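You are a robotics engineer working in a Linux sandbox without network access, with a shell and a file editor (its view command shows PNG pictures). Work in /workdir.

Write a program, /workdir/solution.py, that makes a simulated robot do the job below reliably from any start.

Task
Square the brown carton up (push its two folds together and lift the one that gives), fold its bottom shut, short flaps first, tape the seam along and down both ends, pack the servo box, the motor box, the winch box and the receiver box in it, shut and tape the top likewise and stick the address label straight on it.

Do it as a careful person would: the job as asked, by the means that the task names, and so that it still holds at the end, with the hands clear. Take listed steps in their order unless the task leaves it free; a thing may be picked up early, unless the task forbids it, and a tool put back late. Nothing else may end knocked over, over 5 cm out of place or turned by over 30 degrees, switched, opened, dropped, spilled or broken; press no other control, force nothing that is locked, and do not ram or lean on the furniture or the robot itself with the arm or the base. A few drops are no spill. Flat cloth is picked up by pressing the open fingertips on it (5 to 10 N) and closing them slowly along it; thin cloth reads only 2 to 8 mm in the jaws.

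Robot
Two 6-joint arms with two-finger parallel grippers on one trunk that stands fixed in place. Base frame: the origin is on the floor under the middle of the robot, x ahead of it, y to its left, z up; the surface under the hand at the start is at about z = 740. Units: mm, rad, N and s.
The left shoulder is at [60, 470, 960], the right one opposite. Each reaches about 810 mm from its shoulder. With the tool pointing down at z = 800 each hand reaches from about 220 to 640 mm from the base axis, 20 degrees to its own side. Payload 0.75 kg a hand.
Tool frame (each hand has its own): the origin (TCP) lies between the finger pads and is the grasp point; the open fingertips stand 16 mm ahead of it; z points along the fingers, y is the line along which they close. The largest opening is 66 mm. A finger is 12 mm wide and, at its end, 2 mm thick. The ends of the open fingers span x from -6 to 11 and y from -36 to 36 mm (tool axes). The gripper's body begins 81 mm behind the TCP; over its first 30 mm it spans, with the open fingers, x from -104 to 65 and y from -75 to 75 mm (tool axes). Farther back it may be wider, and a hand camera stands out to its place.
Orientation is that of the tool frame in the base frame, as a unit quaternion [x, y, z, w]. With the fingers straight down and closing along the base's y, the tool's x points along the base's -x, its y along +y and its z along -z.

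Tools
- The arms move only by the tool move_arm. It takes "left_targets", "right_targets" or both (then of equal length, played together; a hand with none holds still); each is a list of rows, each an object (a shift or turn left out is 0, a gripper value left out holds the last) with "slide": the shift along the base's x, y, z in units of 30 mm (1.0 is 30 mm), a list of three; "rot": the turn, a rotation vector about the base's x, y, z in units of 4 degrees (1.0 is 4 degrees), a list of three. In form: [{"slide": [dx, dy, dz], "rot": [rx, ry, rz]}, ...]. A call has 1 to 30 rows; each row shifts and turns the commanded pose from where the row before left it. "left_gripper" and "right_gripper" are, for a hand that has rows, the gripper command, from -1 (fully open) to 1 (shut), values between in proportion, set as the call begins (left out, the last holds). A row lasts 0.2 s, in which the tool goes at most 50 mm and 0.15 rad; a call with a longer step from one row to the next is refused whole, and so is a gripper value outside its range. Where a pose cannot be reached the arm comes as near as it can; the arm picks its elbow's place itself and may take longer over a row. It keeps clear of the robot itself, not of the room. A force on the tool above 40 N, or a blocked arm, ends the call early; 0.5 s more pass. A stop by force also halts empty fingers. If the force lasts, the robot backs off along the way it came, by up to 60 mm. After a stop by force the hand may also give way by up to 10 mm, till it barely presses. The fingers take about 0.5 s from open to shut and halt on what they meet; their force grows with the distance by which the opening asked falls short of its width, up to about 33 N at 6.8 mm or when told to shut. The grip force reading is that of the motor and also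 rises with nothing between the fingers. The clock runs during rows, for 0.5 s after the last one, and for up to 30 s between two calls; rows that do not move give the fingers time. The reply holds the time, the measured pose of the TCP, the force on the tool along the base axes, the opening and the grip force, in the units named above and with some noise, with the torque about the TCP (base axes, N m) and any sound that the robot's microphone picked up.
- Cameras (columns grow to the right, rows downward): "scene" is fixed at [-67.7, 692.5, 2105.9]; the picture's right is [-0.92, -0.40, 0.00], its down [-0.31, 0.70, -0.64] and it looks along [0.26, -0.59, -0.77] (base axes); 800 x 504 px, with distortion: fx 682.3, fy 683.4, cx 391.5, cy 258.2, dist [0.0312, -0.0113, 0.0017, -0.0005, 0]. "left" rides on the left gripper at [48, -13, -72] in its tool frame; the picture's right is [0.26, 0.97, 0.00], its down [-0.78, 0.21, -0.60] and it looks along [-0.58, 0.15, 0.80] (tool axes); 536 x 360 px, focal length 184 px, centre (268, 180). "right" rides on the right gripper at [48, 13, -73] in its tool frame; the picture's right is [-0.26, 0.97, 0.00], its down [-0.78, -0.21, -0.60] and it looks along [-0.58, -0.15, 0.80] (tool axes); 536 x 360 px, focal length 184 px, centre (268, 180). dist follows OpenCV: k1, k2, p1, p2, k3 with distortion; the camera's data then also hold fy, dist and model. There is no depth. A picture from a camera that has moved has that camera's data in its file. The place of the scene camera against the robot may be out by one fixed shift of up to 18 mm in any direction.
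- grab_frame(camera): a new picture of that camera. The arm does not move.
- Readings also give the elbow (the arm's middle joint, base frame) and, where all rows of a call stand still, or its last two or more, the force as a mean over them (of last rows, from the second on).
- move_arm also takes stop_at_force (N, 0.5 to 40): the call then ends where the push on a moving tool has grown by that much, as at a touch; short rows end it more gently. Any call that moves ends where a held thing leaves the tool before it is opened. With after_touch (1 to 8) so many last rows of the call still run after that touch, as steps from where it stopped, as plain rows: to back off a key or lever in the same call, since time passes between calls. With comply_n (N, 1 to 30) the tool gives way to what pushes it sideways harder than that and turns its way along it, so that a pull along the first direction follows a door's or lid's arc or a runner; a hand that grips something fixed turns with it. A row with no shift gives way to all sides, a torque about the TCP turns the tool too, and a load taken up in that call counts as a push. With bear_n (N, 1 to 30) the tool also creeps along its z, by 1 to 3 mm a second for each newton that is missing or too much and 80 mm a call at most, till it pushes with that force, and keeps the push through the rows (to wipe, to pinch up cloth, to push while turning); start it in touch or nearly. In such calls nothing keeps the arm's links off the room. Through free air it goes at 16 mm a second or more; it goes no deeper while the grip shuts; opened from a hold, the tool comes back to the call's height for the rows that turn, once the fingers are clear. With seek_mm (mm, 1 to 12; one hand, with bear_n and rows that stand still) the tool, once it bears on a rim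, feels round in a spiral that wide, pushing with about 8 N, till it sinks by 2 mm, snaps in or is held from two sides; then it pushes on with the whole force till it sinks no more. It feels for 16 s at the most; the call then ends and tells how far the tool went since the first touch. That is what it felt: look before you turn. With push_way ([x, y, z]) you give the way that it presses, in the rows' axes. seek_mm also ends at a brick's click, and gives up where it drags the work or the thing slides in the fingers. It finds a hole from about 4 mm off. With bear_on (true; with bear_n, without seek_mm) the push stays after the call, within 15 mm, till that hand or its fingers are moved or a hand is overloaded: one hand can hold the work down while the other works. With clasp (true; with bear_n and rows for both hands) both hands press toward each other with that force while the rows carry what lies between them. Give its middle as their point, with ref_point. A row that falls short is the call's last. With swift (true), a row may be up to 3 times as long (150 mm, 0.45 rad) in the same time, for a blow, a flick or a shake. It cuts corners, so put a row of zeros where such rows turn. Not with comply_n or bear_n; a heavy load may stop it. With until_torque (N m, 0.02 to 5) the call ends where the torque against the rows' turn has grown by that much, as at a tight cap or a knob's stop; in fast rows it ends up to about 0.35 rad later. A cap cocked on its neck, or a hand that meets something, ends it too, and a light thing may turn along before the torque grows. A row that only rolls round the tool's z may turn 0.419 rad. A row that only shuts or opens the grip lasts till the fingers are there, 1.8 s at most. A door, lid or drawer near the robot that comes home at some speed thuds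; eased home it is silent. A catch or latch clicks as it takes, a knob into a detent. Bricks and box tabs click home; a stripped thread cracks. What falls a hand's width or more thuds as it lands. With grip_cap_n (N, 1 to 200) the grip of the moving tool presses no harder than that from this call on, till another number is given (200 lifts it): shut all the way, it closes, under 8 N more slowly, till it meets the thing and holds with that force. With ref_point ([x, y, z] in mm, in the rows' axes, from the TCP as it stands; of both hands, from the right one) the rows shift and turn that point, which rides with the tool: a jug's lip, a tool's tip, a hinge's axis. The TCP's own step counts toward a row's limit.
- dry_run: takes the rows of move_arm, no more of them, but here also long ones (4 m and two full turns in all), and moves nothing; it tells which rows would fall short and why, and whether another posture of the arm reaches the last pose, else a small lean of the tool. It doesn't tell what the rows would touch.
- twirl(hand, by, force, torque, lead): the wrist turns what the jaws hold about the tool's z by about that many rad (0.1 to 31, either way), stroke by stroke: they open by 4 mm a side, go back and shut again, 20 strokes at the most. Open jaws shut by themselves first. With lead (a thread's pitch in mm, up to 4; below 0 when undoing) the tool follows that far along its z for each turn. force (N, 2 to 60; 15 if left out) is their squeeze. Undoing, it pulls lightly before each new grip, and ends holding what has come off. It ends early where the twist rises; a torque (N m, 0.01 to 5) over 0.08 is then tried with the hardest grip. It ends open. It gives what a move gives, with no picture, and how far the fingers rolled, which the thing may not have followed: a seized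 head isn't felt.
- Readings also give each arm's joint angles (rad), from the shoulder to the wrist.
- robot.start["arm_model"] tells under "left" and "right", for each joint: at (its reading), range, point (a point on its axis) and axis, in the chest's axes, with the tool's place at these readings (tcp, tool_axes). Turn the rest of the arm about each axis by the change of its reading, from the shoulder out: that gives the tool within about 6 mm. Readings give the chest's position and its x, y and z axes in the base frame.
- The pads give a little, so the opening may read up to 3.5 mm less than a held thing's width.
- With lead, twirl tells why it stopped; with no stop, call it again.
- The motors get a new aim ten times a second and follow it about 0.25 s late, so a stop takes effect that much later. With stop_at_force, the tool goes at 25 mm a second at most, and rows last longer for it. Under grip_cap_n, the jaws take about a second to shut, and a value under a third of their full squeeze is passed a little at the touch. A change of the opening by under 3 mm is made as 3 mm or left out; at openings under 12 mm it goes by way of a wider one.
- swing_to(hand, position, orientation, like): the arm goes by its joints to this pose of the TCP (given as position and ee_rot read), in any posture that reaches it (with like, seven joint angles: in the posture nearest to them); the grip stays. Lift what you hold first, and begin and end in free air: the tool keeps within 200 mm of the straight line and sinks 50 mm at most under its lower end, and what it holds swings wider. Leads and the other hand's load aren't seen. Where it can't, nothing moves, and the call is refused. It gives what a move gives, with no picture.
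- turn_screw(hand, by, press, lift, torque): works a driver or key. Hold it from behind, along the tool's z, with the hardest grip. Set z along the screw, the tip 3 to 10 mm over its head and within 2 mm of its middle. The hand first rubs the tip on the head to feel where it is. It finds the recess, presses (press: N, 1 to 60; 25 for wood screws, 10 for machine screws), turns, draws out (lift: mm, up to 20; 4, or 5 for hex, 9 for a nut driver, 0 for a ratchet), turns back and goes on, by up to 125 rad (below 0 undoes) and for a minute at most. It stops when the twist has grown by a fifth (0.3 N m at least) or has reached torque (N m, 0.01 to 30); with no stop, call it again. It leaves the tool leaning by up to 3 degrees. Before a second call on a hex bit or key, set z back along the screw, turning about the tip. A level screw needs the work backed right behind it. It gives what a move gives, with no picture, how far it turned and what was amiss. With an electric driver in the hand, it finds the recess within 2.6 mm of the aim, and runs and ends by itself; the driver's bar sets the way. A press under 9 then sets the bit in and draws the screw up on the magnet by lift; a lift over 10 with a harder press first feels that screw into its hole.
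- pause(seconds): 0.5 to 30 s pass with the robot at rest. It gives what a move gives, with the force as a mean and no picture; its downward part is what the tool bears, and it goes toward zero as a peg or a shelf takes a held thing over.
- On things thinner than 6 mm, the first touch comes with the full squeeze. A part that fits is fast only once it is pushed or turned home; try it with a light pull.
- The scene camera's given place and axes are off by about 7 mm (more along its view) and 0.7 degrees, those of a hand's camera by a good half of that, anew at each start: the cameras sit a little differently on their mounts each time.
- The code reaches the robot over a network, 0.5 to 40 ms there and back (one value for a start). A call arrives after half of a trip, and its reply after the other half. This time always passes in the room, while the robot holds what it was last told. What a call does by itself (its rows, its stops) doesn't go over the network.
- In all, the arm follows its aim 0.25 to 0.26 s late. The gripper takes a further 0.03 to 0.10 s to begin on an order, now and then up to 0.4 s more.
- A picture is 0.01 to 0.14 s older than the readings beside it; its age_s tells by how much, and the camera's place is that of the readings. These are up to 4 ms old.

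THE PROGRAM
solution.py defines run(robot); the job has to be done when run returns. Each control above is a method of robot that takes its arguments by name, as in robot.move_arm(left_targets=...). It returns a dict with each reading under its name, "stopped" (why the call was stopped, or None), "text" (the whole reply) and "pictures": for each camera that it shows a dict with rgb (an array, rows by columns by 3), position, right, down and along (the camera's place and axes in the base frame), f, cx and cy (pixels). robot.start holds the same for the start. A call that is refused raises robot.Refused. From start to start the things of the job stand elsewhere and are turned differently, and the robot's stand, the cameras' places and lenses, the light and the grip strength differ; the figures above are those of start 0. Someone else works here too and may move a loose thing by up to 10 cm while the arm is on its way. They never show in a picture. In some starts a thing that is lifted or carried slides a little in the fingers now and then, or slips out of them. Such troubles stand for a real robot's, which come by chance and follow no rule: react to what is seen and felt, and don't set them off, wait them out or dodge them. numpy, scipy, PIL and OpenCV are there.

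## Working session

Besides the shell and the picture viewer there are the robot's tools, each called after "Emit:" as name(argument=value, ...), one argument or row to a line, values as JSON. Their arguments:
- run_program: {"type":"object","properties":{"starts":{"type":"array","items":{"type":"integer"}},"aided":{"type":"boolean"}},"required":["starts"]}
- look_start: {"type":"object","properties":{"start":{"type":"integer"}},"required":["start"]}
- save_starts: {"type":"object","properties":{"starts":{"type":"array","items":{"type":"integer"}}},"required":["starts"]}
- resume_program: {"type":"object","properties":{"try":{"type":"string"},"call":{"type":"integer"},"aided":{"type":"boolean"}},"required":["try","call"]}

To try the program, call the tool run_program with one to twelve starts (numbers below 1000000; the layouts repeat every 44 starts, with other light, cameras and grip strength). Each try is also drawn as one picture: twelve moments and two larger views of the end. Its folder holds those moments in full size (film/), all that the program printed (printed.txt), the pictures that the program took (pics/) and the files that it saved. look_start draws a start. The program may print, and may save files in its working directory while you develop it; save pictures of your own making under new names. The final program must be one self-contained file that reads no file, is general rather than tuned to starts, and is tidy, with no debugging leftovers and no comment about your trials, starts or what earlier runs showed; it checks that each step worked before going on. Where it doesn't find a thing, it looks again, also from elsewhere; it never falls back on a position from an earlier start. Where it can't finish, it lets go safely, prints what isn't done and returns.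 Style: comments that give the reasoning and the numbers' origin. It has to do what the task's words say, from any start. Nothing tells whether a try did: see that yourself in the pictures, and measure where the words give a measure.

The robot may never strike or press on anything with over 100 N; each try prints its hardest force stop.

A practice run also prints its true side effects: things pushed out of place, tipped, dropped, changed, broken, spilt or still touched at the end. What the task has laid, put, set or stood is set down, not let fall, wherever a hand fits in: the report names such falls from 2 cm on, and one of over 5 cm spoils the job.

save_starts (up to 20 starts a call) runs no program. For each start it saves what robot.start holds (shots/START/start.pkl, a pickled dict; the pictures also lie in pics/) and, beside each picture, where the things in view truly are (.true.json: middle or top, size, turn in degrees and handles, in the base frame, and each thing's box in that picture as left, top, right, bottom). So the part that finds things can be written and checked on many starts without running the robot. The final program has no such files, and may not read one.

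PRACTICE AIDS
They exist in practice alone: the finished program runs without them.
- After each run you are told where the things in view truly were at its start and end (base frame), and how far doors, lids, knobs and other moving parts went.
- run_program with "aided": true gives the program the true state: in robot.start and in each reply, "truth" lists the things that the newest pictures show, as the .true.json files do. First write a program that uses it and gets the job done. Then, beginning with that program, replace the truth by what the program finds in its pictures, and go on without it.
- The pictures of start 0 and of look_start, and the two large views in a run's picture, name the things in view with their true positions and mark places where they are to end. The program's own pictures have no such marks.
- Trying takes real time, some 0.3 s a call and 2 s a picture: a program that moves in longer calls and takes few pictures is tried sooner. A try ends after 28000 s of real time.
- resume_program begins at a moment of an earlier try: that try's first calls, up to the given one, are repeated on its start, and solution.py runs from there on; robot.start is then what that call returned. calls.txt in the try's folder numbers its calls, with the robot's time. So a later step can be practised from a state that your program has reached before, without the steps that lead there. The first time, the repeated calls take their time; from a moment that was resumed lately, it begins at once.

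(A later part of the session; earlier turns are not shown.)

```bash
cd /workdir; cat t38.py t37.py; python t37.py 122/61 122/60 122/44 122/51 121/20 121/21 121/22 121/23 119/15 119/18 119/10| cut -c1-150; python t38.py 122/61 304 330 | cut -c1-170;  python t38.py 122/51 248 270 | cut -c1-170
```

```text
# t38.py run from to: believed roller in run_tape
import sys; sys.path.insert(0,'src')
from lib import *
R=Rec(sys.argv[1]); lo,hi=map(int,sys.argv[2:4])
A=R.all
for i,r in enumerate(A):
    if r[0]=='call' and lo<=r[1]<=hi and 'right_targets' in r[2]:
        nxt=next(x for x in A[i:] if x[0] in('track','ck')); job=pickle.loads(nxt[5] if nxt[0]=='track' else nxt[3])
        if 'tape gun' not in job.held: continue
        K=job.carton.rim; q0,lag,q1,goal,pose,qd=r[4]['right']
        def f(p):
            G=K.inv()@p@job.held['tape gun'][1]; return f'{I(G(ROLLER))}{np.arctan2(-G.R[2,0],G.R[0,0])/RAD:.0f}'
        print(r[1],[l for n,l in r[5] if n=='run_tape'],'goal',f(goal),'at',f(pose),'w',r[3]['right_gripper_width'],'F',I(K.R.T@r[3]['right_wrist_force']),r[3].get('heard') or '',(r[3]['stopped'] or '')[:30],'q',I(q1/RAD))
# sounds by stage of run_tape
import sys,glob; sys.path.insert(0,'src')
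from lib import *
for pat in sys.argv[1:]:
  for d in sorted(glob.glob(f'runs/{pat}_*')):
    out=[]
    for r in loads(d+'/rec.pkl'):
        if r[0]=='ck' and r[2]=='run_tape':
            if out: print('  ',' '.join(out))
            job=pickle.loads(r[3]); out=[d.split('/')[1],str(r[1]),job.carton.up[0]+':']
        if r[0]=='call' and any(n=='run_tape' for n,l in r[5]):
            names=[n for n,l in r[5]]; h=r[3].get('heard','') or ''
            h=h.replace('rip','r').replace(', ','').replace('snap','S')
            k='T' if 'on_top' in names or ('roll' in names and r[2].get('push_way',[0,0,0])[2]<-0.9) else 'W' if 'roll' in names else ''
            if k: out.append(k+h+('!' if r[3]['stopped'] else ''))
            elif h or r[3]['stopped']: out.append('('+h+('!' if r[3]['stopped'] else '')+')')
    if out: print('  ',' '.join(out))
305 [637] goal [150,0,-66]128 at [146,-1,-78]130 w 21.8 F [12,8,-11]   q [-6,38,97,-56,-70,73]
306 [637] goal [150,0,-66]128 at [149,-1,-68]129 w 21.8 F [-1,0,-12]   q [-6,37,97,-56,-70,73]
307 [637] goal [150,0,-66]128 at [150,-1,-65]128 w 21.8 F [-2,0,-13]   q [-6,36,96,-57,-70,73]
308 [637] goal [139,0,-66]128 at [140,0,-64]128 w 21.8 F [12,7,-11]   q [-5,35,99,-56,-70,71]
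309 [640] goal [101,0,-27]142 at [115,0,-30]139 w 24.9 F [16,6,-11]   q [-5,32,103,-53,-67,81]
310 [640] goal [96,0,-27]142 at [108,0,-26]140 w 26.0 F [17,6,-11]   q [-4,31,104,-52,-67,80]
311 [640] goal [96,0,3]142 at [105,0,-2]140 w 26.0 F [4,-1,-13]   q [-4,28,103,-55,-64,84]
312 [640] goal [95,-1,35]142 at [104,0,31]140 w 26.0 F [4,-1,-14] rip  q [-4,24,102,-56,-62,89]
313 [642] goal [142,0,-2]126 at [133,1,17]127 w 22.4 F [-10,-6,-1]   q [-5,26,97,-60,-65,81]
314 [642] goal [142,0,-2]126 at [144,0,-1]125 w 22.0 F [2,2,1]   q [-5,27,97,-60,-65,77]
315 [642] goal [142,0,-2]126 at [143,0,-2]126 w 22.0 F [1,0,1]   q [-5,27,97,-59,-65,78]
316 [642] goal [139,0,26]116 at [139,1,23]116 w 21.8 F [11,8,-8]   q [-3,20,100,-61,-63,72]
317 [642] goal [139,0,26]116 at [138,0,26]116 w 21.8 F [11,10,-7]   q [-3,20,100,-61,-63,72]
318 [645] goal [105,0,24]86 at [104,-2,33]86 w 21.8 F [10,8,-7]   q [6,3,116,-58,-61,40]
319 [645] goal [105,0,24]86 at [106,0,29]85 w 21.8 F [4,2,0]   q [7,3,117,-56,-61,37]
320 [645] goal [105,0,24]86 at [105,0,29]86 w 21.8 F [-7,-8,-5]   q [7,3,117,-56,-61,38]
321 [645] goal [105,0,24]86 at [104,0,24]86 w 21.8 F [-8,-7,-4]   q [7,3,117,-56,-61,38]
325 [647] goal [105,0,19]86 at [106,2,14]87 w 21.8 F [0,1,-10]   q [7,3,116,-58,-59,41]
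326 [647] goal [105,0,19]86 at [107,-1,18]86 w 21.8 F [10,9,-6]   q [7,2,116,-59,-58,41]
327 [649] goal [105,0,13]86 at [107,2,13]85 w 21.8 F [0,0,6] snap, rip  q [7,3,118,-56,-61,38]
328 [649] goal [65,-2,13]86 at [73,2,13]84 w 21.8 F [9,7,5] rip  q [12,-2,124,-50,-60,31]
329 [655] goal [20,-4,13]86 at [28,0,13]84 w 21.8 F [7,6,8] rip  q [18,-7,130,-43,-56,25]
330 [655] goal [-20,-4,13]86 at [-12,0,13]84 w 21.8 F [6,6,7] rip  q [26,-10,134,-36,-53,19]
249 [637] goal [150,0,-66]128 at [147,-2,-74]130 w 21.8 F [9,7,-8]   q [-5,37,94,-56,-65,78]
250 [637] goal [150,0,-66]128 at [148,-1,-72]129 w 21.8 F [1,-1,-11]   q [-5,37,94,-56,-66,77]
251 [637] goal [150,0,-66]128 at [150,1,-64]128 w 21.8 F [0,-2,-12]   q [-5,36,93,-56,-65,77]
252 [637] goal [139,0,-66]128 at [139,-2,-65]128 w 21.8 F [13,8,-11]   q [-4,35,96,-55,-65,76]
253 [640] goal [116,0,-51]134 at [132,1,-53]130 w 22.2 F [16,6,-12]   q [-3,33,99,-52,-64,76]
254 [640] goal [109,-1,-51]134 at [122,-2,-52]131 w 22.9 F [16,6,-10]   q [-3,32,101,-52,-65,76]
255 [640] goal [106,0,-21]134 at [121,1,-26]130 w 23.3 F [6,0,-14] rip  q [-3,28,100,-53,-62,79]
256 [640] goal [105,-1,11]134 at [120,1,7]130 w 23.3 F [4,0,-13] rip, rip  q [-3,25,99,-56,-59,83]
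257 [642] goal [142,0,-2]126 at [131,2,17]127 w 22.2 F [-11,-7,-2]   q [-3,26,94,-60,-61,86]
258 [642] goal [142,0,-2]126 at [142,0,-1]126 w 21.8 F [0,1,0]   q [-4,27,94,-59,-61,83]
259 [642] goal [139,0,26]116 at [141,-1,22]117 w 21.8 F [10,5,-8]   q [-2,20,96,-61,-58,78]
260 [642] goal [139,0,26]116 at [138,-1,26]116 w 21.8 F [12,9,-7]   q [-2,20,96,-61,-58,78]
261 [645] goal [105,0,24]86 at [102,-1,34]86 w 21.8 F [10,9,-6]   q [10,2,114,-54,-52,43]
262 [645] goal [105,0,24]86 at [105,0,34]85 w 21.8 F [2,1,0]   q [10,2,114,-53,-52,41]
263 [645] goal [105,0,24]86 at [105,0,27]86 w 21.8 F [1,1,1]   q [10,3,114,-53,-52,41]
267 [647] goal [105,0,18]86 at [105,-2,14]86 w 21.8 F [6,5,-2] rip  q [10,3,115,-53,-51,42]
268 [647] goal [105,0,18]86 at [104,-2,14]86 w 21.8 F [2,0,-8]   q [10,2,115,-53,-50,42]
269 [647] goal [105,0,18]86 at [104,-2,15]86 w 21.8 F [-2,-1,-8]   q [10,2,114,-53,-51,42]
270 [647] goal [105,0,18]86 at [106,-1,17]86 w 21.8 F [-3,-1,-8]   q [10,2,114,-53,-51,42]
```

```bash
cd /workdir && wc -l src/p*.py && sed -n 1,330p src/p8_steps.py
```

```text
   190 src/p1_geom.py
   221 src/p2_arm.py
   149 src/p3_room.py
   201 src/p4_plan.py
   338 src/p5_eye.py
   196 src/p6_things.py
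   306 src/p7_know.py
  1054 src/p8_steps.py
   158 src/p9_run.py
  2813 total

# ---------------------------------------------------------------- places for the work

TURNING_YAW = 10 * RAD       # its ends then point at the two hands
WORK_YAW = 52 * RAD          # the left hand can then hold the carton while the gun goes down either end
PACKING_YAW = 85 * RAD


def work_place(job):
    """Where the carton is shut: as near to the left arm as board and feeder allow.

    It keeps about as far from the table's edge as the board does, 30 mm from the robot's stand, and
    with its flaps within the right arm's reach. The hand must fit beside the gun.
    """
    room, (x, y, _) = Blocks(job.room(without=GOODS)), job.home['board'].p
    x = np.clip(x + 5, 352, 425)
    for y in np.arange(min(y - 200, max(-140, job.home['tape gun'].p[1] + 270)), -400, -5):
        K = Carton.standing((x, y), WORK_YAW, 'bottom').rim
        outline = [(*K([u * 124, v * 87, 0])[:2], z, 0) for u in (-1, 0, 1) for v in (-1, 0, 1) for z in (TABLE + 5, TABLE + 70)]
        if room.clearance(np.array(outline)) > 22:
            return vec(x, y)
    raise Trouble('there is no free place for the carton')


def flat_place(job):
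    """Flat, it lies beside the board with room for the left fingers between the two."""
    x, y, _ = job.places['board'].p
    return vec(np.clip(x, 355, 420), y - 360)


def tipping_place(job):
    """Unsquared, the carton is 300 mm long."""
    x, y = work_place(job)
    return vec(x, min(y, job.places['board'].p[1] - 290))


def turning_place(job):
    """With its ends toward the two arms, the carton keeps 40 mm from the board and leaves the hand room by the gun."""
    return vec(min(job.home['board'].p[0] + 40, 455), min(job.places['board'].p[1] - 272, max(-115, job.places['tape gun'].p[1] + 300)))


def packing_place(job):
    """Side on and well to the right of the board, so that a box can be put down between the two."""
    return vec(min(job.home['board'].p[0] + 5, 430), max(job.places['tape gun'].p[1] + 205, min(job.places['board'].p[1] - 420, -255)))


# ---------------------------------------------------------------- squaring the carton up

def under_fold(angle, lead, below):
    """A finger's place (y, z) under the right fold, which turns about the front wall's edge."""
    return -LONG / 2 + lead - WIDE * np.cos(angle * RAD), WIDE * np.sin(angle * RAD) - below


@patient
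def drag_flat(job, place):
    """Slides the flat carton under the open fingertips, which hold on it better than the table does."""
    body, right, carton = job.body, job.right, job.carton
    start = Pose((*carton.middle[:2], carton.middle[2] * 2 - TABLE), rz(carton.yaw))
    end = Pose((*place, start.p[2]))
    body.hands({right: OPEN})
    tools = [placed(TIP, rz(a * RAD) @ ry(b * RAD) @ DOWN, Z * 4) for a in range(0, 360, 45) for b in (-15, 0, 15)]
    plan = job.reach(right, [[start.shifted(Z * 35) @ tool, start @ tool, end @ tool] for tool in tools])
    path, = job.confirm('carton', plan)
    body.go(right, path[1], step=10, within=2)
    job.touch(right)
    body.push(right, [right.goal] * 6 + [plan.path[2].shifted(Z * (right.pose.p[2] - path[1].p[2]))], step=6, bear_n=7, push_way=[0, 0, -1])
    job.carton = carton.moved(end @ start.inv())
    job.lift_off(right)
    retreat(body, right, Z * 120)


def stand_at_folds(job, plans, places, enough):
    """Brings a hand over each fold, at the best of these places along them, and lets the left one down.

    Its fingertips stand on the table, or the carton would slip under them.
    """
    both = max(possible(plans, places), key=lambda both: min(enough, both[0].room, both[1].room))
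    stop, path = job.confirm('carton', *map(job.enter, both))
    job.body.go(job.left, stop[1], step=10, within=2)
    return job.touch(job.left), path


@patient
def crack_carton(job, force, skew):
    """Pushes the flat carton's folds together and lifts the right one till the walls have given.

    The push opens it only by the 3 mm that its line lies above the lower creases. So the fingers
    stand upright, where they meet both layers, and rock through that. The right ones lean along
    the fold, so that one corner of them leads.
    """
    body, left, right = job.body, job.left, job.right
    C = job.carton.pose
    way = C.R[:, 1]
    body.hands({left: 0, right: 0})
    # Angle of the walls, lean of the tool and push in N.
    steps = ((1.2, -2, force), (7, 6, force), (16, 8, 0.6 * force), (29, 8, 6), (42, 8, 2), (55, 8, 2))
    ajar = job.carton.shear / RAD - 2
    risen = Carton(C, 52 * RAD).blocks()

    def plans(x):
        stops = [[placed(TIP, R, C([x, y, z])) for y, z in ((136, 35), (135, 5), (124, 5))]
                 for R in leans((-60, -75, -90), (12, 18, 24), (0, 150, 180, 210), C.R)]
        pushes = [[placed(TIP, C.R @ rx((across + skew) * RAD) @ ry(along * RAD) @ DOWN @ rz(roll),
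                          C([np.clip(x, -34, 34), y, z]))
                   for across, (y, z) in [(-2, (-306, 30)), (-2, (-305, 5))]
                   + [(across, under_fold(max(a, ajar), 4, 1.5 + a / 6)) for a, across, _ in steps]]
                  for along in (-15, 15) for roll in (0, np.pi)]
        return job.plan(left, stops, job.room() + risen), job.plan(right, pushes)

    stop, path = stand_at_folds(job, plans, (-34, 0, -64, 34), 8)
    # Landed on the fold, the left fingers would hold it shut. So they come from the side, and push the carton
    # on till it is 45 mm from the board.
    spare = Blocks([job.block('board')]).clearance(np.array([[*stop(TIP), 0]])) + C.local(stop(TIP))[1] - 124
    body.push(left, [stop.shifted(way * (128 - np.clip(45 - spare, 5, 30) - C.local(stop(TIP))[1]) + Z * 2)],
              step=2.5, bear_n=3, push_way=[0, 0, -1])
    stop = job.touch(left)
    slid = Pose(way * min(0, C.local(stop(TIP))[1] - 128))
    job.carton = job.carton.moved(slid)
    path, = job.confirm('carton', Plan(right, [slid @ pose for pose in path], None, 0))
    body.go(right, *path[:2], step=10, within=2)
    lift = Z * (job.touch(right).p[2] - path[1].p[2] + 5)
    pushes = [right.braced(pose.shifted(lift), way * s[2]) for pose, s in zip(path[2:], steps)]
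    # The left arm is not led, and soon left alone: stretched out, it would read its own friction as a force of 25 N.
    body.move({left: [left.braced(stop, -way * s[2], standing=True) for s in steps[:3]], right: pushes[:3]},
              press=body.arms, unled=[left], step=4)
    for k in (3, 4, 5):
        body.move({right: [pushes[k]]}, press=[right], step=5)
        # If the walls have not given, the carton rises flat and holds the hand back.
        if (path[k + 2].p - right.pose.p) @ way > 18:
            break
    body.go(right, *[pose.shifted(-way * 4) for pose in path[k + 1:3:-1]], path[1].shifted(Z * 25), path[0].shifted(Z * 40), step=10)
    retreat(body, left, way * 14 + Z * 4, -90 * stop.R[:, 2])
    job.carton = job.carton.sheared(12 * RAD)


@patient
def open_carton(job):
    """Lifts the right fold of the cracked carton up and over, well past square."""
    body, left, right = job.body, job.left, job.right
    C, shear = job.carton.pose, job.carton.shear / RAD
    body.hands({left: 0, right: OPEN})
    first = under_fold(shear, -16, min(10, 3 * shear - 4))
    rise = [under_fold(a, 14, min(14, a)) for a in np.linspace(shear, 70, 7)]
    # Creases spring back to 0.4 of their largest fold. On the way over, the carton is slid to the
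    # right, to keep its left wall off the goods.
    over = [under_fold(a, slid - CARD / np.sin(a * RAD) + 18 / np.tan(a * RAD), below)
            for a, slid, below in ((90, 11, 14), (98, 8, 15), (108, 5, 16), (134, -35, 10),
                                   (120, -35, 18), (105, -35, 16), (92, -35, 12), (90, -36, 2))]
    risen = Carton(C, 88 * RAD).blocks()

    def plans(x):
        stops = [[placed(TIP, R, C([x, y, z])) for y, z in ((134, 35), (130, 7))]
                 for R in leans((-75, -90, -105), (30, 35, 42), (30, 120, 150, 180, 210), C.R)]
        pushes = [[placed(TIP - Y * OPEN / 2 * np.sign(R[1, 1]), R, C([np.clip(x, -34, 34), y, z]))
                   for y, z in [np.add(first, (-3, 35)), first] + rise + over]
                  for R in (C.R @ rx(20 * RAD) @ ry(along * RAD) @ DOWN @ rz(roll)
                            for along in (0, -15, 15, -28) for roll in (0, np.pi))]
        return job.plan(left, stops, job.room() + risen), job.plan(right, pushes)

    stop, path = stand_at_folds(job, plans, (-34, 0, 34, -64, 64, -74), 10)
    body.go(right, path[1], step=10, within=2)
    body.push(right, path[2:10], step=6)
    # The other finger now presses on top, so that the table's friction can take the left hand's place.
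    job.touch(right)
    job.bear(right, 16)
    retreat(body, left, -50 * stop.R[:, 2], C.R @ vec(0, 120, 130))
    body.push(right, path[10:12], step=7, bear_n=10, push_way=[0, 0, -1])
    body.push(right, path[12:13], step=7)
    body.push(right, path[13:15], step=7)
    body.push(right, path[15:], step=3)
    job.lift_off(right, C.R @ vec(0, -14, -20))
    retreat(body, right, Z * 60)
    job.carton = job.carton.sheared(77 * RAD).moved(Pose(-52 * C.R[:, 1]))


def tumbled(carton, edge, away, place, yaw, steps):
    """The carton as it tips `away` over an edge on the table, while it is dragged to a place and yaw.

    A step is the angle that it has tipped by, the part of the drag that is done, and the edge's height.
    """
    def moved(shift, angle, part, lift=0):
        R = rz(part * carton.swing_to(yaw)) @ turn(np.cross(Z, away) * angle * RAD)
        return carton.moved(placed(edge, R, edge + part * shift + Z * lift))

    shift = np.r_[place - moved(0, 90, 1).middle[:2], 0]
    return [moved(shift, *step) for step in steps]


def pinch_flaps(job, *arms):
    """A flap between the shut jaws reads 2 mm."""
    job.body.hands({arm: 0 for arm in arms})
    if min(arm.width for arm in arms) < 1:
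        raise Trouble('a flap is not in the jaws')


def leave_flaps(job, *arms):
    job.body.hands({arm: 50 for arm in arms})
    for arm in arms:
        retreat(job.body, arm, -70 * arm.pose.R[:, 2])


@patient
def tip_up(job, end, place, yaw):
    """Takes the lying carton by the upper flap of that end, and stands it on the other end."""
    body, right = job.body, job.right
    carton = job.carton
    away = carton.pose.R[:, 0] * (1 if end == 'bottom' else -1)
    low = Pose(vec(*carton.middle[:2], TABLE), frame(Z, x=away))
    edge = low([HIGH / 2 + (FLAP if end == 'bottom' else CARD), 0, 0])
    # The flap is taken in line with the carton's weight. It is bent up, as the hand cannot lie level.
    crease = low @ Pose((-HIGH / 2, 0, WIDE * np.sin(carton.shear) + CARD / 2))

    def plans(yaw):
        # At about 55 degrees the edge is right under the hand and would jam if it dragged, so there it is lifted.
        way = tumbled(carton, edge, low.R[:, 0], place, yaw,
                      ((25, 0.05), (38, 0.3, 6), (50, 0.75, 14), (55, 1, 14), (58, 1, 2), (70, 1, 1), (80, 1), (90, 1)))
        paths = []
        for R in leans((0, 15, 30, 45, -15, -30), [90], (90, 270)):
            grip = Pose((-60, 0, 0), R)
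            first = crease @ Pose(R=ry(27 * RAD)) @ grip
            paths.append([(first @ Pose((0, 0, -50))).shifted(-Z * 14), first.shifted(-Z * 14), first]
                         + [step.pose @ carton.pose.inv() @ crease @ grip for step in way])
        return job.plan(right, paths), way[-1].yaw

    body.hands({right: 60})
    # Where the wrist cannot follow all of the turn, the rest is made up later.
    plan, yaw = max(possible(plans, yaw + vec(0, -8, 8, -25, 25) * RAD), key=lambda found: min(found[0].room, 3))
    path, = job.confirm('carton', job.enter(plan))
    body.go(right, path[1], step=10, within=2)
    body.go(right, path[2], step=4, grips={right: 0}, rest=2)
    pinch_flaps(job, right)
    job.carton = Carton.standing(place, yaw, end, job.carton.shear, carton.folds)
    body.carry(right, path[3:], within=None, step=12)
    leave_flaps(job, right)


def sliding(carton, place, yaw, shear):
    """The standing carton on its way to a place, yaw and shear."""
    middle, shift = carton.middle, np.r_[place - carton.middle[:2], 0]
    return [carton.sheared(carton.shear + t * (shear - carton.shear))
            .moved(placed(middle, rz(t * carton.swing_to(yaw)), middle + t * shift)) for t in (0, 0.33, 0.67, 1)]


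def flap_paths(way, flap, spot, skews, bends=(0,)):
    """A hand's ways on to a spot of an upright flap, which it may bend outward, and on with the cartons of `way`."""
    paths = []
    for bent, skew, face in product(bends, skews, (Z, -Z)):
        grip = Pose((*spot, 0), frame(rz(skew * RAD) @ -X, y=face))
        poses = [carton.folded({flap: -bent * RAD} if bent else {}).plate(flap) @ grip for carton in way]
        over = Pose(way[0].plate(flap)(grip.p), poses[0].R)
        paths.append([over @ Pose((0, 0, spot[0] - FLAP - 32)), over] + poses)
    return paths


@patient
def draw_square(job, place, yaw):
    """Each hand pinches a short flap toward a blunt corner; they draw the carton to its place, and a little past square.

    The right hand then bends its flap in and keeps hold of it.
    """
    body, way = job.body, sliding(job.carton, place, yaw, 95 * RAD)
    near, far = job.carton.upper_flaps[:2]
    way += [way[-1].folded({far: a * RAD}) for a in (20, 40)]
    body.hands({job.left: OPEN, job.right: 50})
    # The right hand passes between the long flaps only with its camera on the near side. The left cannot reach that far upright.
    right, left = job.confirm('carton', job.reach(job.right, flap_paths(way, far, (68, -30), (10, 4))[::2]),
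                              job.reach(job.left, flap_paths(way[:4], near, (48, -46), (0, -12, 12), (22, 33, 44))))
    body.go(job.right, right[1], step=12, within=2.5)
    body.go(job.left, left[1], step=12, within=3)
    body.move({job.left: left[2:3], job.right: right[2:3]}, step=7, grips=dict.fromkeys(body.arms, 0), rest=2)
    pinch_flaps(job, *body.arms)
    job.carton = way[3]
    body.move({job.left: left[3:], job.right: right[3:6]}, step=6)
    body.move({job.left: left[-1:], job.right: right[5:]}, step=7)
    # The left flap keeps half of the bend that it was taken with.
    job.carton = way[-1].folded({near: np.arcsin(job.carton.plate(near).R[:, 2] @ left[-1].R[:, 2]) / -2})
    leave_flaps(job, job.left)
    return right[-2]


@patient
def crease_short(job):
    """The left hand pushes its short flap right in, in line with the right hand's hold.

    The push would let the walls swing back, so the fingertips also rub the flap the other way.
    """
    K, flap = job.carton.rim, job.carton.upper_flaps[0]
    job.body.hands({job.left: 0})
    push, = job.confirm('carton', short_push(job, K.local(job.right.pose.p)[1], 24))
    job.body.push(job.left, push[1:], step=7)
    leave_short(job)
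    job.carton = job.carton.folded({flap: 35 * RAD})


def square_up(job, place, yaw):
    """The carton would spring back at the next touch. Short flaps that lean in between the long ones keep it square."""
    eased = draw_square(job, place, yaw)
    job.find('carton', [job.left])
    crease_short(job)
    job.body.go(job.right, eased, step=7)
    leave_flaps(job, job.right)
    job.carton = job.carton.folded({job.carton.upper_flaps[1]: 25 * RAD})


@patient
def shift_carton(job, place, yaw):
    """Slides the open, standing carton to a place, by a flap."""
    carton, right = job.carton, job.right
    # The flap has about 3 degrees of play in the jaws.
    way = sliding(carton, place, yaw + np.clip(carton.swing_to(yaw), -3 * RAD, 3 * RAD), carton.shear)
    job.body.hands({right: 44})
    path, = job.confirm('carton', job.reach(right, [path for flap in carton.upper_flaps if carton.fold(flap) < 35
                                                    for path in flap_paths(way, flap, (60, 0), (0, -20, 20, -40, 40))]))
    job.body.go(right, path[1], step=12, within=2)
    pinch_flaps(job, right)
    job.carton = way[-1]
    job.body.carry(right, path[3:], step=12)
    leave_flaps(job, right)


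# ---------------------------------------------------------------- folding an end shut

def on_short(side, angle, reach, along, off=3.0):
    """A point `off` outside a short flap that is folded by `angle`, in the rim's frame."""
    c, s = np.cos(angle * RAD), np.sin(angle * RAD)
    return vec(side * (LONG / 2 - reach * s + off * c), along, -CARD + reach * c + off * s)


def on_long(side, angle, reach, along, off=3.0):
    c, s = np.cos(angle * RAD), np.sin(angle * RAD)
```

```bash
cd /workdir && sed -n 330,760p src/p8_steps.py
```

```text
    c, s = np.cos(angle * RAD), np.sin(angle * RAD)
    return vec(along, side * (WIDE / 2 - reach * s + off * c), reach * c + off * s)


def folding(job, flap):
    """A flap's angles, from where it is to right in."""
    return np.linspace(min(job.carton.fold(flap), 60), 91, 7)


def short_push(job, line, drift=0):
    """Brings the left hand before the short flap on its side, to push it in along a line of the rim's frame."""
    K, shorts = job.carton.rim, job.carton.upper_flaps[:2]
    angles = folding(job, shorts[0])
    points = [on_short(-1, angles[0], 64, line, 45)] + [on_short(-1, a, 64 - a / 7, line + drift * min(1, k / 4))
                                                        for k, a in enumerate(angles)]
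    return job.reach(job.left, [[placed(TIP, R, K(point)) for point in points]
                                for R in leans((0, -12, -25), (45, 55, 65, 72), (0, 90, 180, 270), K.R)],
                     job.room() + job.carton.blocks(shorts))


def leave_short(job):
    K = job.carton.rim
    retreat(job.body, job.left, K.R @ vec(-15, 0, 20), K.R @ vec(-90, 0, 40), step=14)


@patient
def fold_shorts(job):
    """Pushes the short flaps against each other, and leaves the right jaws as a wedge between their edges.

    Every flap springs back when let go, and the carton slides at a touch. So each push has a
    counter-push, and each flap is held till the next one lies on it.
    """
    body, left, right = job.body, job.left, job.right
    shorts = job.carton.upper_flaps[:2]
    angles = folding(job, shorts[1])
    body.hands({left: 0, right: OPEN})
    line = -9      # as far from the first long flap as the hand's camera allows

    def pose(point, finger=0, tilt=0):
        K = job.carton.rim
        return placed(TIP - Y * finger, K.R @ rx(tilt * RAD) @ frame(-Z, x=-Y), K(point))

    paths = [[pose(on_short(1, a, reach, line, off), 34, tilt * max(0, 1 - a / 60))
              for a, reach, off in [(angles[0], 110, 30), (angles[0], 68, 30)] + [(a, 68 + a / 15, 3) for a in angles]]
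             for tilt in (0, 15, 25)]
    wedge, push = job.confirm('carton', job.reach(right, paths), short_push(job, line))
    body.go(right, wedge[1], step=12, within=2)
    body.move({left: push[1:], right: wedge[2:]}, step=7)
    job.carton = job.carton.folded({flap: np.pi / 2 for flap in shorts})
    # The weaker flap has given first, and the carton has slid that way.
    match = job.track('carton', job.glance('carton'))
    x, _, z = job.carton.rim.local(left.pose(TIP))
    if match.refuted or not -100 < x < -40 or z > 16:
        raise Trouble('the carton has slid from under the fingers')
    body.go(right, *[pose((x, line, z)) for x, z in ((2, -6), (0, -15), (0, -23))], step=5)
    leave_short(job)


@patient
def fold_first_long(job):
    """A push would only slide the carton, so the left hand takes the flap by its end, turns it in and keeps hold."""
    body, left, right = job.body, job.left, job.right
    flap = job.carton.upper_flaps[2]
    way = sliding(job.carton, work_place(job), WORK_YAW, job.carton.shear)

    def plans(most):
        steps = [carton.rim @ Pose((0, WIDE / 2, 0), rx(max(a, carton.fold(flap)) * RAD))
                 for carton, a in zip(way[:1] * 2 + way + way[-1:], (-30, 19, *np.linspace(38, most, 4), 0.56 * most))]
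        grips = [Pose((8 - LONG / 2, 0, 68), ry(slant * RAD) @ frame(X, y=face)) for slant in (0, 12, 24, 36) for face in (Y, -Y)]
        return job.plan(left, [[steps[0] @ grip @ Pose((0, 0, -48))] + [step @ grip for step in steps] for grip in grips]), most

    # From 38 degrees on it holds the short flaps, and the carton is drawn back to its place. At 68 the lower
    # finger meets them; next to the stand the hand cannot go that far.
    body.hands({left: 36})
    plan, most = max(possible(plans, (68, 58, 50, 44)), key=lambda found: min(found[0].room, 2))
    path, = job.confirm('carton', job.enter(plan))
    body.go(left, path[1], step=8, within=2)
    pinch_flaps(job, left)
    body.push(left, path[2:4], step=7)
    if right.pose.p[2] < job.carton.rim.p[2] + 20:
        body.go(right, right.pose.shifted(Z * 140), step=15, grips={right: 56})
    body.push(left, path[4:-1], step=7)
    job.carton = way[-1].folded({flap: (most - 3) * RAD})
    return path[-1]


@patient
def fold_second_long(job):
    """The upper right finger folds the last flap and stays on it; the lower one backs the wall.

    The push moves the carton, by which the finger would come ever lower on the flap and push ever
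    harder. So it stays high as long as it can, and the left hand pushes back.
    """
    body, left, right = job.body, job.left, job.right
    K, flap = job.carton.rim, job.carton.upper_flaps[3]
    angles, paths = folding(job, flap), []
    for R in leans((90, 105, 120), (26, 32), (90, 270), K.R):
        across = R[:, 1] * np.sign(R[2, 1]) * OPEN
        last = across @ K.R[:, 1] - CARD
        # The lower finger passes the crease 12 mm off, or it would land on it, and only then comes in to the wall.
        reaches = np.interp(angles, (0, 30, 45, 60, 75, 91), (73, 71, last + 13, last - 3, last - 9, last))
        points = [on_long(-1, angles[0], reaches[0] - 4, -45, 35)] + [on_long(-1, a, r, -45) for a, r in zip(angles, reaches)]
        paths.append([placed(TIP, R, K(point) - across / 2) for point in points])
    body.hands({right: OPEN})
    path, = job.confirm('carton', job.reach(right, paths, job.room() + job.carton.blocks([flap])))
    forces = np.interp(angles - angles[0], (0, 15, 50, 85), (0, 5, 5, 0)) * np.cos(angles[0] * RAD)
    holds = [left.braced(left.goal, -K.R[:, 1] * force) for force in forces]
    for part in (slice(4), slice(4, None)):
        if body.move({left: holds[part], right: path[1:][part]}, press=body.arms, step=7):
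            raise Trouble('the hands were stopped at the last flap')
    job.bear(right, 14)
    job.carton = job.carton.folded({flap: np.pi / 2})


@patient
def hold_seam(job):
    """One left finger folds the first long flap right down; the other lands on the second one."""
    body, left, right = job.body, job.left, job.right
    K, flap = job.carton.rim, job.carton.upper_flaps[2]
    angles, paths = folding(job, flap), []
    for R in leans((0, -12, -24), (35, 45, 55, 65), (0, 180), K.R):
        across = R[:, 1] * np.sign(R[:, 1] @ K.R[:, 1]) * 62
        x = -97 + across @ K.R[:, 0]
        points = [on_long(1, angles[0], 66, x, 24)] + [on_long(1, a, np.interp(a, (30, 91), (68, 56)), x, 5) for a in angles]
        paths.append([placed(TIP, R, K(point) - across / 2) for point in points])
    body.hands({left: 60})
    hold, = job.confirm('carton', job.reach(left, paths, job.room() + job.carton.blocks([flap])))
    body.push(left, hold[1:], step=7)
    job.bear(left, 19)
    if right.bearing:
        job.lift_off(right, K.R[:, 1] * -14)
        retreat(body, right, K.R @ vec(30, -40, 80))
    job.carton = job.carton.folded({flap: np.pi / 2})


def fold_shut(job):
    """Short flaps first, then the long ones; the left hand stays on the seam."""
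    def check(free, *least):
        job.find('carton', [free])
        if any(job.carton.fold(flap) < angle for flap, angle in zip(job.carton.upper_flaps[2:], least)):
            raise Trouble('a flap has not stayed down')

    first, second = job.carton.upper_flaps[2:]
    if max(job.carton.fold(first), job.carton.fold(second)) < 22:
        fold_shorts(job)
    if min(job.carton.fold(first), job.carton.fold(second)) < 80:
        eased = fold_first_long(job)
        check(job.right, 33)
        fold_second_long(job)
        job.body.go(job.left, eased, step=7)
        leave_flaps(job, job.left)
        job.carton = job.carton.folded({first: 0.55 * job.carton.folds[first]})
        check(job.left, 0, 75)
    hold_seam(job)
    check(job.right, 80, 80)


# ---------------------------------------------------------------- taping

ROLLER = vec(141.5, -50.5, 0)
GUN_BALLS = np.array([(x, -18, 0, 22) for x in (-135, -100, -65, -30)]
                     + [(40, 7, 0, 58), (100, -40, 0, 30), (135, -45, 0, 28)], float)
SLANT = 12
END, TOP = LONG / 2 + CARD + 12, 14.5      # where the roller's middle is when it touches an end wall or the top


def gun_grip(slant, cant=0):
    """At the root of the handle, next to the gun's weight. The fingers meet its lower edges, and it swivels about these.

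    With the fingers slanted away from the roller, the wrist stays well bent along the seam.
    """
    return placed((2, 0, 12), rx(cant * RAD) @ ry(slant * RAD) @ DOWN @ rz(np.pi), (-47.5, -18.7, -14))


def gun_way(job, gun, held):
    """The ways up with the lying gun and down again; `held` is the hand's pose on the gun in the air.

    Lifted flat, the gun would swivel in the jaws under its weight. So it is first rolled on to its
    edge, with its nose on the table, which also sets the slant. The wrist is already turned over as
    for taping; it reaches the handle only with the fingers pointing forward.
    """
    right, nose = job.right, ROLLER - (0, 12, 26)
    room, loaded = Blocks(job.carton.blocks() + [job.wall]), right.holding(GUN_BALLS, held.inv())
    for most, aside, cant, slant, yaw, drag in product((70, 59), (25, 65, 105), (0, 4, 8, 12), (-12, -20, -5), (-25, -40), (0, 70, 140)):
        grip = gun @ gun_grip(slant, cant)
        way = [grip @ Pose((0, 0, -60)), grip]
        for roll, moved, slanted in ((cant, 0, 0), (20, 0.3, 0.1), (35, 0.7, 0.5), (46, 1, 1), (58, 1, 1), (most, 1, 1)):
            # The handle rises as the hand comes level, to keep that off the table.
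            R = rz(moved * (yaw * RAD - gun.yaw)) @ gun.R @ ry(max(4 * moved, roll - 55) * RAD) @ rx(roll * RAD)
            hand = gun_grip(slant).toward(held, slanted)
            at = vec(*grip.p[:2], TABLE + 3) + moved * vec(-drag, aside, 0) + Z * (R @ (hand.p - nose))[2]
            way.append(Pose(at, R @ hand.R))
        way.append(way[-1].shifted(Z * 130))
        track = right.traced(right.inverse(way[0])[1], between(way))
        if (track and min(map(joint_room, track)) > 0.12 and max(q[4] for q in track) < -0.4 and min(map(right.slack, way)) > 18
                and min(room.clearance(loaded.balls(q)) for q in track[3:]) > -job.leeway):
            return Plan(right, way, track[0], 0), Plan(right, way[::-1], track[-1], 0)
    raise Trouble('the right hand does not reach the tape gun')


def gun_at(job, place):
    return max(np.divide(job.pose('tape gun').gap(place), (25, 15 * RAD))) < 1


@patient
def take_gun(job):
    body, right, gun = job.body, job.right, job.pose('tape gun')
    body.hands({right: OPEN})
    path, = job.confirm('tape gun', job.enter(gun_way(job, gun, gun_grip(SLANT))[0]))
    body.go(right, path[1], step=10, within=2, grips={right: 56})
    body.go(right, path[2], step=3, grips={right: 0}, rest=3)
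    if not 17 < right.width < 27:
        raise Trouble('the tape gun is not in the jaws')
    # Its place stays the same from strip to strip, unless someone has moved it.
    job.origin.setdefault('tape gun', job.home['tape gun'] if gun_at(job, job.home['tape gun']) else job.pose('tape gun'))
    job.take('tape gun', right, GUN_BALLS, gun_grip(SLANT).inv())
    body.carry(right, path[3:-1], step=7)
    body.carry(right, path[-1:], step=12)
    job.track('tape gun', job.glance('tape gun'), 10)


def put_gun_back(job):
    """Sets the gun down the way that it was taken up. It may have slid in the jaws, so it is looked at on the way."""
    body, right, place = job.body, job.right, job.origin['tape gun']
    for _ in range(2):
        job.track('tape gun', job.glance('tape gun'), 10)
        path = job.enter(gun_way(job, place, job.held['tape gun'][1].inv())[1]).path
    body.carry(right, path[1:2], step=10)
    body.push(right, path[2:-2], step=7)
    body.go(right, path[-2], step=2, grips={right: 40}, rest=2)
    job.leave('tape gun', place)
    body.go(right, path[-1].shifted(Z * 30), step=12, grips={right: 56})


def return_gun(job):
    take_gun(job)
    put_gun_back(job)


def aimed(job, angle, x, z):
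    """The tool's pose with the roller at (x, z) of the rim, and the gun pointing `angle` down from the seam."""
    K = job.carton.rim
    return placed(ROLLER, K.R @ ry(angle * RAD) @ rx(np.pi / 2), K([x, 0, z])) @ job.held['tape gun'][1].inv()


def tape_plan(job):
    """The way up to the right end; from farther off it may be too tight by the leaflet."""
    way = [aimed(job, *stop) for stop in ((130, END + 14, -66), (130, END, TOP), (86, 100, TOP),
                                          (86, -END, TOP), (30, -END, 0), (30, -END, -45))]
    plan = job.plan(job.right, [[aimed(job, 130, END + gap, -66), way[0]] for gap in (42, 30, 18)], beyond=way[1:], enough=6)
    if min(abs(q[4]) for q in job.right.traced(plan.posture, between(plan.path + way[1:])) or [[0] * 6]) < 0.25:
        raise Trouble('the wrist would come straight along the seam')
    return plan


def twist_of(pried):
    """By how many degrees the gun is twisted in the jaws, when its handle has pried them so much further open."""
    return np.interp(pried, (0, 0.8, 2.9, 6.5), (0, 4.5, 12, 22))


def sight_gun(job):
    views = [job.see(camera) for camera in ('scene', 'left', 'right')]
    job.track('carton', views, 4)
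    job.track('tape gun', views, 8)


def run_tape(job):
    """One strip: up the right end, along the seam and down the left end. A stop is the gun's angle and the roller's x and z."""
    body, left, right = job.body, job.left, job.right
    plain, aside, deeper = right.width, 0, 0
    # The twist at which the roller pushes hard enough; a weak grip gives much more.
    enough = np.interp(right.squeeze, (22, 26, 31), (21, 14, 7.5))

    def roll(stop, twist=0, depth=0, **options):
        """Gives what was heard. The push takes the soft arm off the seam by some 10 mm, which is made up for."""
        nonlocal aside
        K, pose = job.carton.rim, aimed(job, *stop)
        pose = Pose(pose.p + K.R @ vec(depth, -aside, 0), turn(-twist * RAD * K.R[:, 1]) @ pose.R)
        body.push(right, [pose] * options.pop('rows', 1), **options)
        aside = np.clip(aside + K.local(job.pose('tape gun')(ROLLER))[1], -16, 16)
        return body.reply.get('heard', '')

    def on_top(x, force, rows=1):
        if twist_of(right.width - plain) > 10:
            raise Trouble('the roller has jammed')
        return roll((86, x, TOP), rows=rows, step=7, bear_n=force, push_way=[0, 0, -1])

    def on_end(side, angle, z, twist=enough):
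        """Sideways the joints' friction hides the push. But held aslant, the gun twists in the jaws like a spring, which sets it.

        A degree of twist is 2 mm at the roller.
        """
        nonlocal deeper
        heard = roll((angle, side * END, z), -side * twist, -side * deeper, step=3)
        deeper = np.clip(deeper + 1.5 * (twist - twist_of(right.width - plain)), -8, 16)
        return heard

    def free(*stops):
        nonlocal aside, deeper
        right.lag, aside, deeper = np.zeros(6), 0, 3
        for stop in stops:
            body.carry(right, [aimed(job, *stop)], step=5, within=3)

    def ease_off():
        """Bearing down has left the arm's aim some 18 mm inside the card."""
        body.carry(right, [right.pose.shifted(Z * 18)], within=None, step=7)

    free((128, END + 14, -66), (128, END + 3, -66))
    job.unchecked = True
    for z in (-70, -70, -40, -8):
        on_end(1, 126, z)
    # The roller has to be well over the edge before it is pressed down, or it drops behind it and jams.
    free((126, END + 6, -2), (116, END + 3, TOP + 12))
    # The tape takes from about 4 N on, and only within 15 mm of the seam; twisting may have swivelled the gun by that much.
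    for force in (5.5, 6.5, 8):
        free((86, END - 31, TOP + 10))
        sight_gun(job)
        free((86, END - 31, TOP + 6))
        # The push builds up slowly, so the roller first stands.
        if 'rip' in on_top(END - 31, force, 8) + on_top(65, force):
            break
        ease_off()
    else:
        raise Trouble('the tape does not take')
    for x in (20, -20):
        on_top(x, force)

    # The tape now holds the flaps. The left hand makes way, and holds the carton beside the seam.
    job.lift_off(left)
    pin_down(job, job.carton.rim, ((-70, 62), (-50, 62)), leans((-60, -75, -90), (45, 55, 65), (0, 180), job.carton.rim.R))
    for x in (-70, 18 - END):
        on_top(x, force)
    # Twisting, the gun creeps out of the jaws. On the top the roller's height is known, which tells how far.
    gun = job.pose('tape gun')
    job.accept('tape gun', Thing(SHAPES['tape gun'], gun.shifted(Z * (TOP - 1 - job.carton.rim.local(gun(ROLLER))[2]))))
    ease_off()
    free((70, 8 - END, TOP + 6))
    sight_gun(job)
    free((45, -END - 4, TOP), (35, -END - 3, -8))
    # The first touch is made straight on: turning the hand to meet the twist would lift a free roller over the edge.
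    heard = roll((35, -END, -8), depth=9, step=3)
    # The roller stands till tape is heard to come off the roll.
    for twist in enough + vec(0, 0, 3, 6):
        heard += on_end(-1, 36, -13, twist)
        if 'rip' in heard:
            break
    for z in (-30, -48):
        on_end(-1, 36, z, twist)
    # Tipped forward, the gun brings its blade on to the tape.
    for angle in (48, 54, 60):
        if 'snap' in on_end(-1, angle, -50):
            break
    free((58, -END - 30, -46), (58, -END - 40, 30))
    body.carry(right, [aimed(job, 75, -END - 40, 110)], step=15)
    job.lift_off(left)
    retreat(body, left, Z * 35)


def pin_down(job, top, spots, axes=None):
    """The left fingertips press on one of these spots of a level face, and stay there.

    They lie side by side; one under the other, the lower one's thin end would dig into the card.
    """
    job.body.hands({job.left: 0})
    paths = [[placed(TIP, R, top([x, y, z])) for z in (35, 7)] for x, y in spots
             for R in axes or leans((-55, -80, -105), (40, 52, 64), (0, 180))]
    job.body.go(job.left, job.reach(job.left, paths, job.everything(), []).path[1], step=8)
    job.bear(job.left, 20)


def tape_shows(job, view):
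    """For three spots down each end and twelve along the seam: whether the view shows tape on them."""
    spots = [(side * (LONG + CARD) / 2, z) for side in (-1, 1) for z in (-12, -26, -40)] + [(x, CARD) for x in range(-110, 111, 20)]
    points = job.carton.rim([[(x, y, z) for y in (-12, 12, -40, 40)] for x, z in spots])
    pixels, depth = view.pixels(points), view.camera().local(points)[..., 2]
    clear = (np.abs(view.cast(job.things(), pixels.reshape(-1, 2))[0].reshape(depth.shape) - depth) < 12) & (sampled(view.clear, pixels) > 0.99)
    looks = sampled(cv2.blur(view.image, (3, 3)), pixels)
    orange, light = tint(looks).sum(-1), looks[..., 0]
    # Tape is more orange than the card beside it by 0.2 to 0.7, bare card by under 0.06. Only tape glares.
    return clear.all(1) & ((orange[:, :2].min(1) - orange[:, 2:].mean(1) > 0.12) | (light[:, :2].min(1) > 1.15 * light[:, 2:].max(1)))


def check_tape(job):
    """The hands look at the ends and the seam till tape has shown all along."""
    K, shown, before = job.carton.rim, np.zeros(18, bool), job.carton
    job.carton = before.folded(dict.fromkeys(before.upper_flaps, np.pi / 2))
    job.taped.add(before.up)
    seam, end, askance = (40, 0, (15, 30), 0), (115, -15, (45, 55), 20), (115, -15, (40, 60), 45)
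    # Half in the glare of a lamp, tape looks like card; so there are more views than it mostly takes.
    for arm, (x, z, tilts, aside) in zip((job.left, job.left, job.right, job.right, job.left, job.right),
                                         (seam, end, end, seam, askance, askance)):
        inward = K.yaw / RAD + 180 * (arm is job.right) - aside
        try:
            view = job.look(arm, K([-arm.side * x, 0, z]), (inward - 15, inward, inward + 15), tilts, (210, 270), gaze=10)
        except Trouble:
            continue
        job.track('carton', [view], 3)
        shown |= tape_shows(job, view)
        if shown.all():
            break
    job.unchecked = False
    # A gap in the strip is two spots long at the least; a single one may have been hidden.
    if shown[:6].all() and shown[6:].sum() > 10:
        job.sealed.add(before.up)
    elif shown[6:].sum() < 6:
        job.taped.remove(before.up)
        job.carton = before


def shut_and_tape(job):
    fold_shut(job)
    for attempt in range(3):
        try:
            take_gun(job)
            job.enter(tape_plan(job))
            sight_gun(job)
            # Held by less of its handle, the gun gives way under the roller's push.
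            if attempt < 2 and abs(job.held['tape gun'][1].inv()(TIP)[2] - gun_grip(SLANT)(TIP)[2]) > 12:
                raise Trouble('the tape gun has slid in the jaws')
            break
        except Trouble:
            if attempt == 2:
                raise
            let_go(job, job.right)
    run_tape(job)
    put_gun_back(job)


# ---------------------------------------------------------------- turning the carton over

@patient
```

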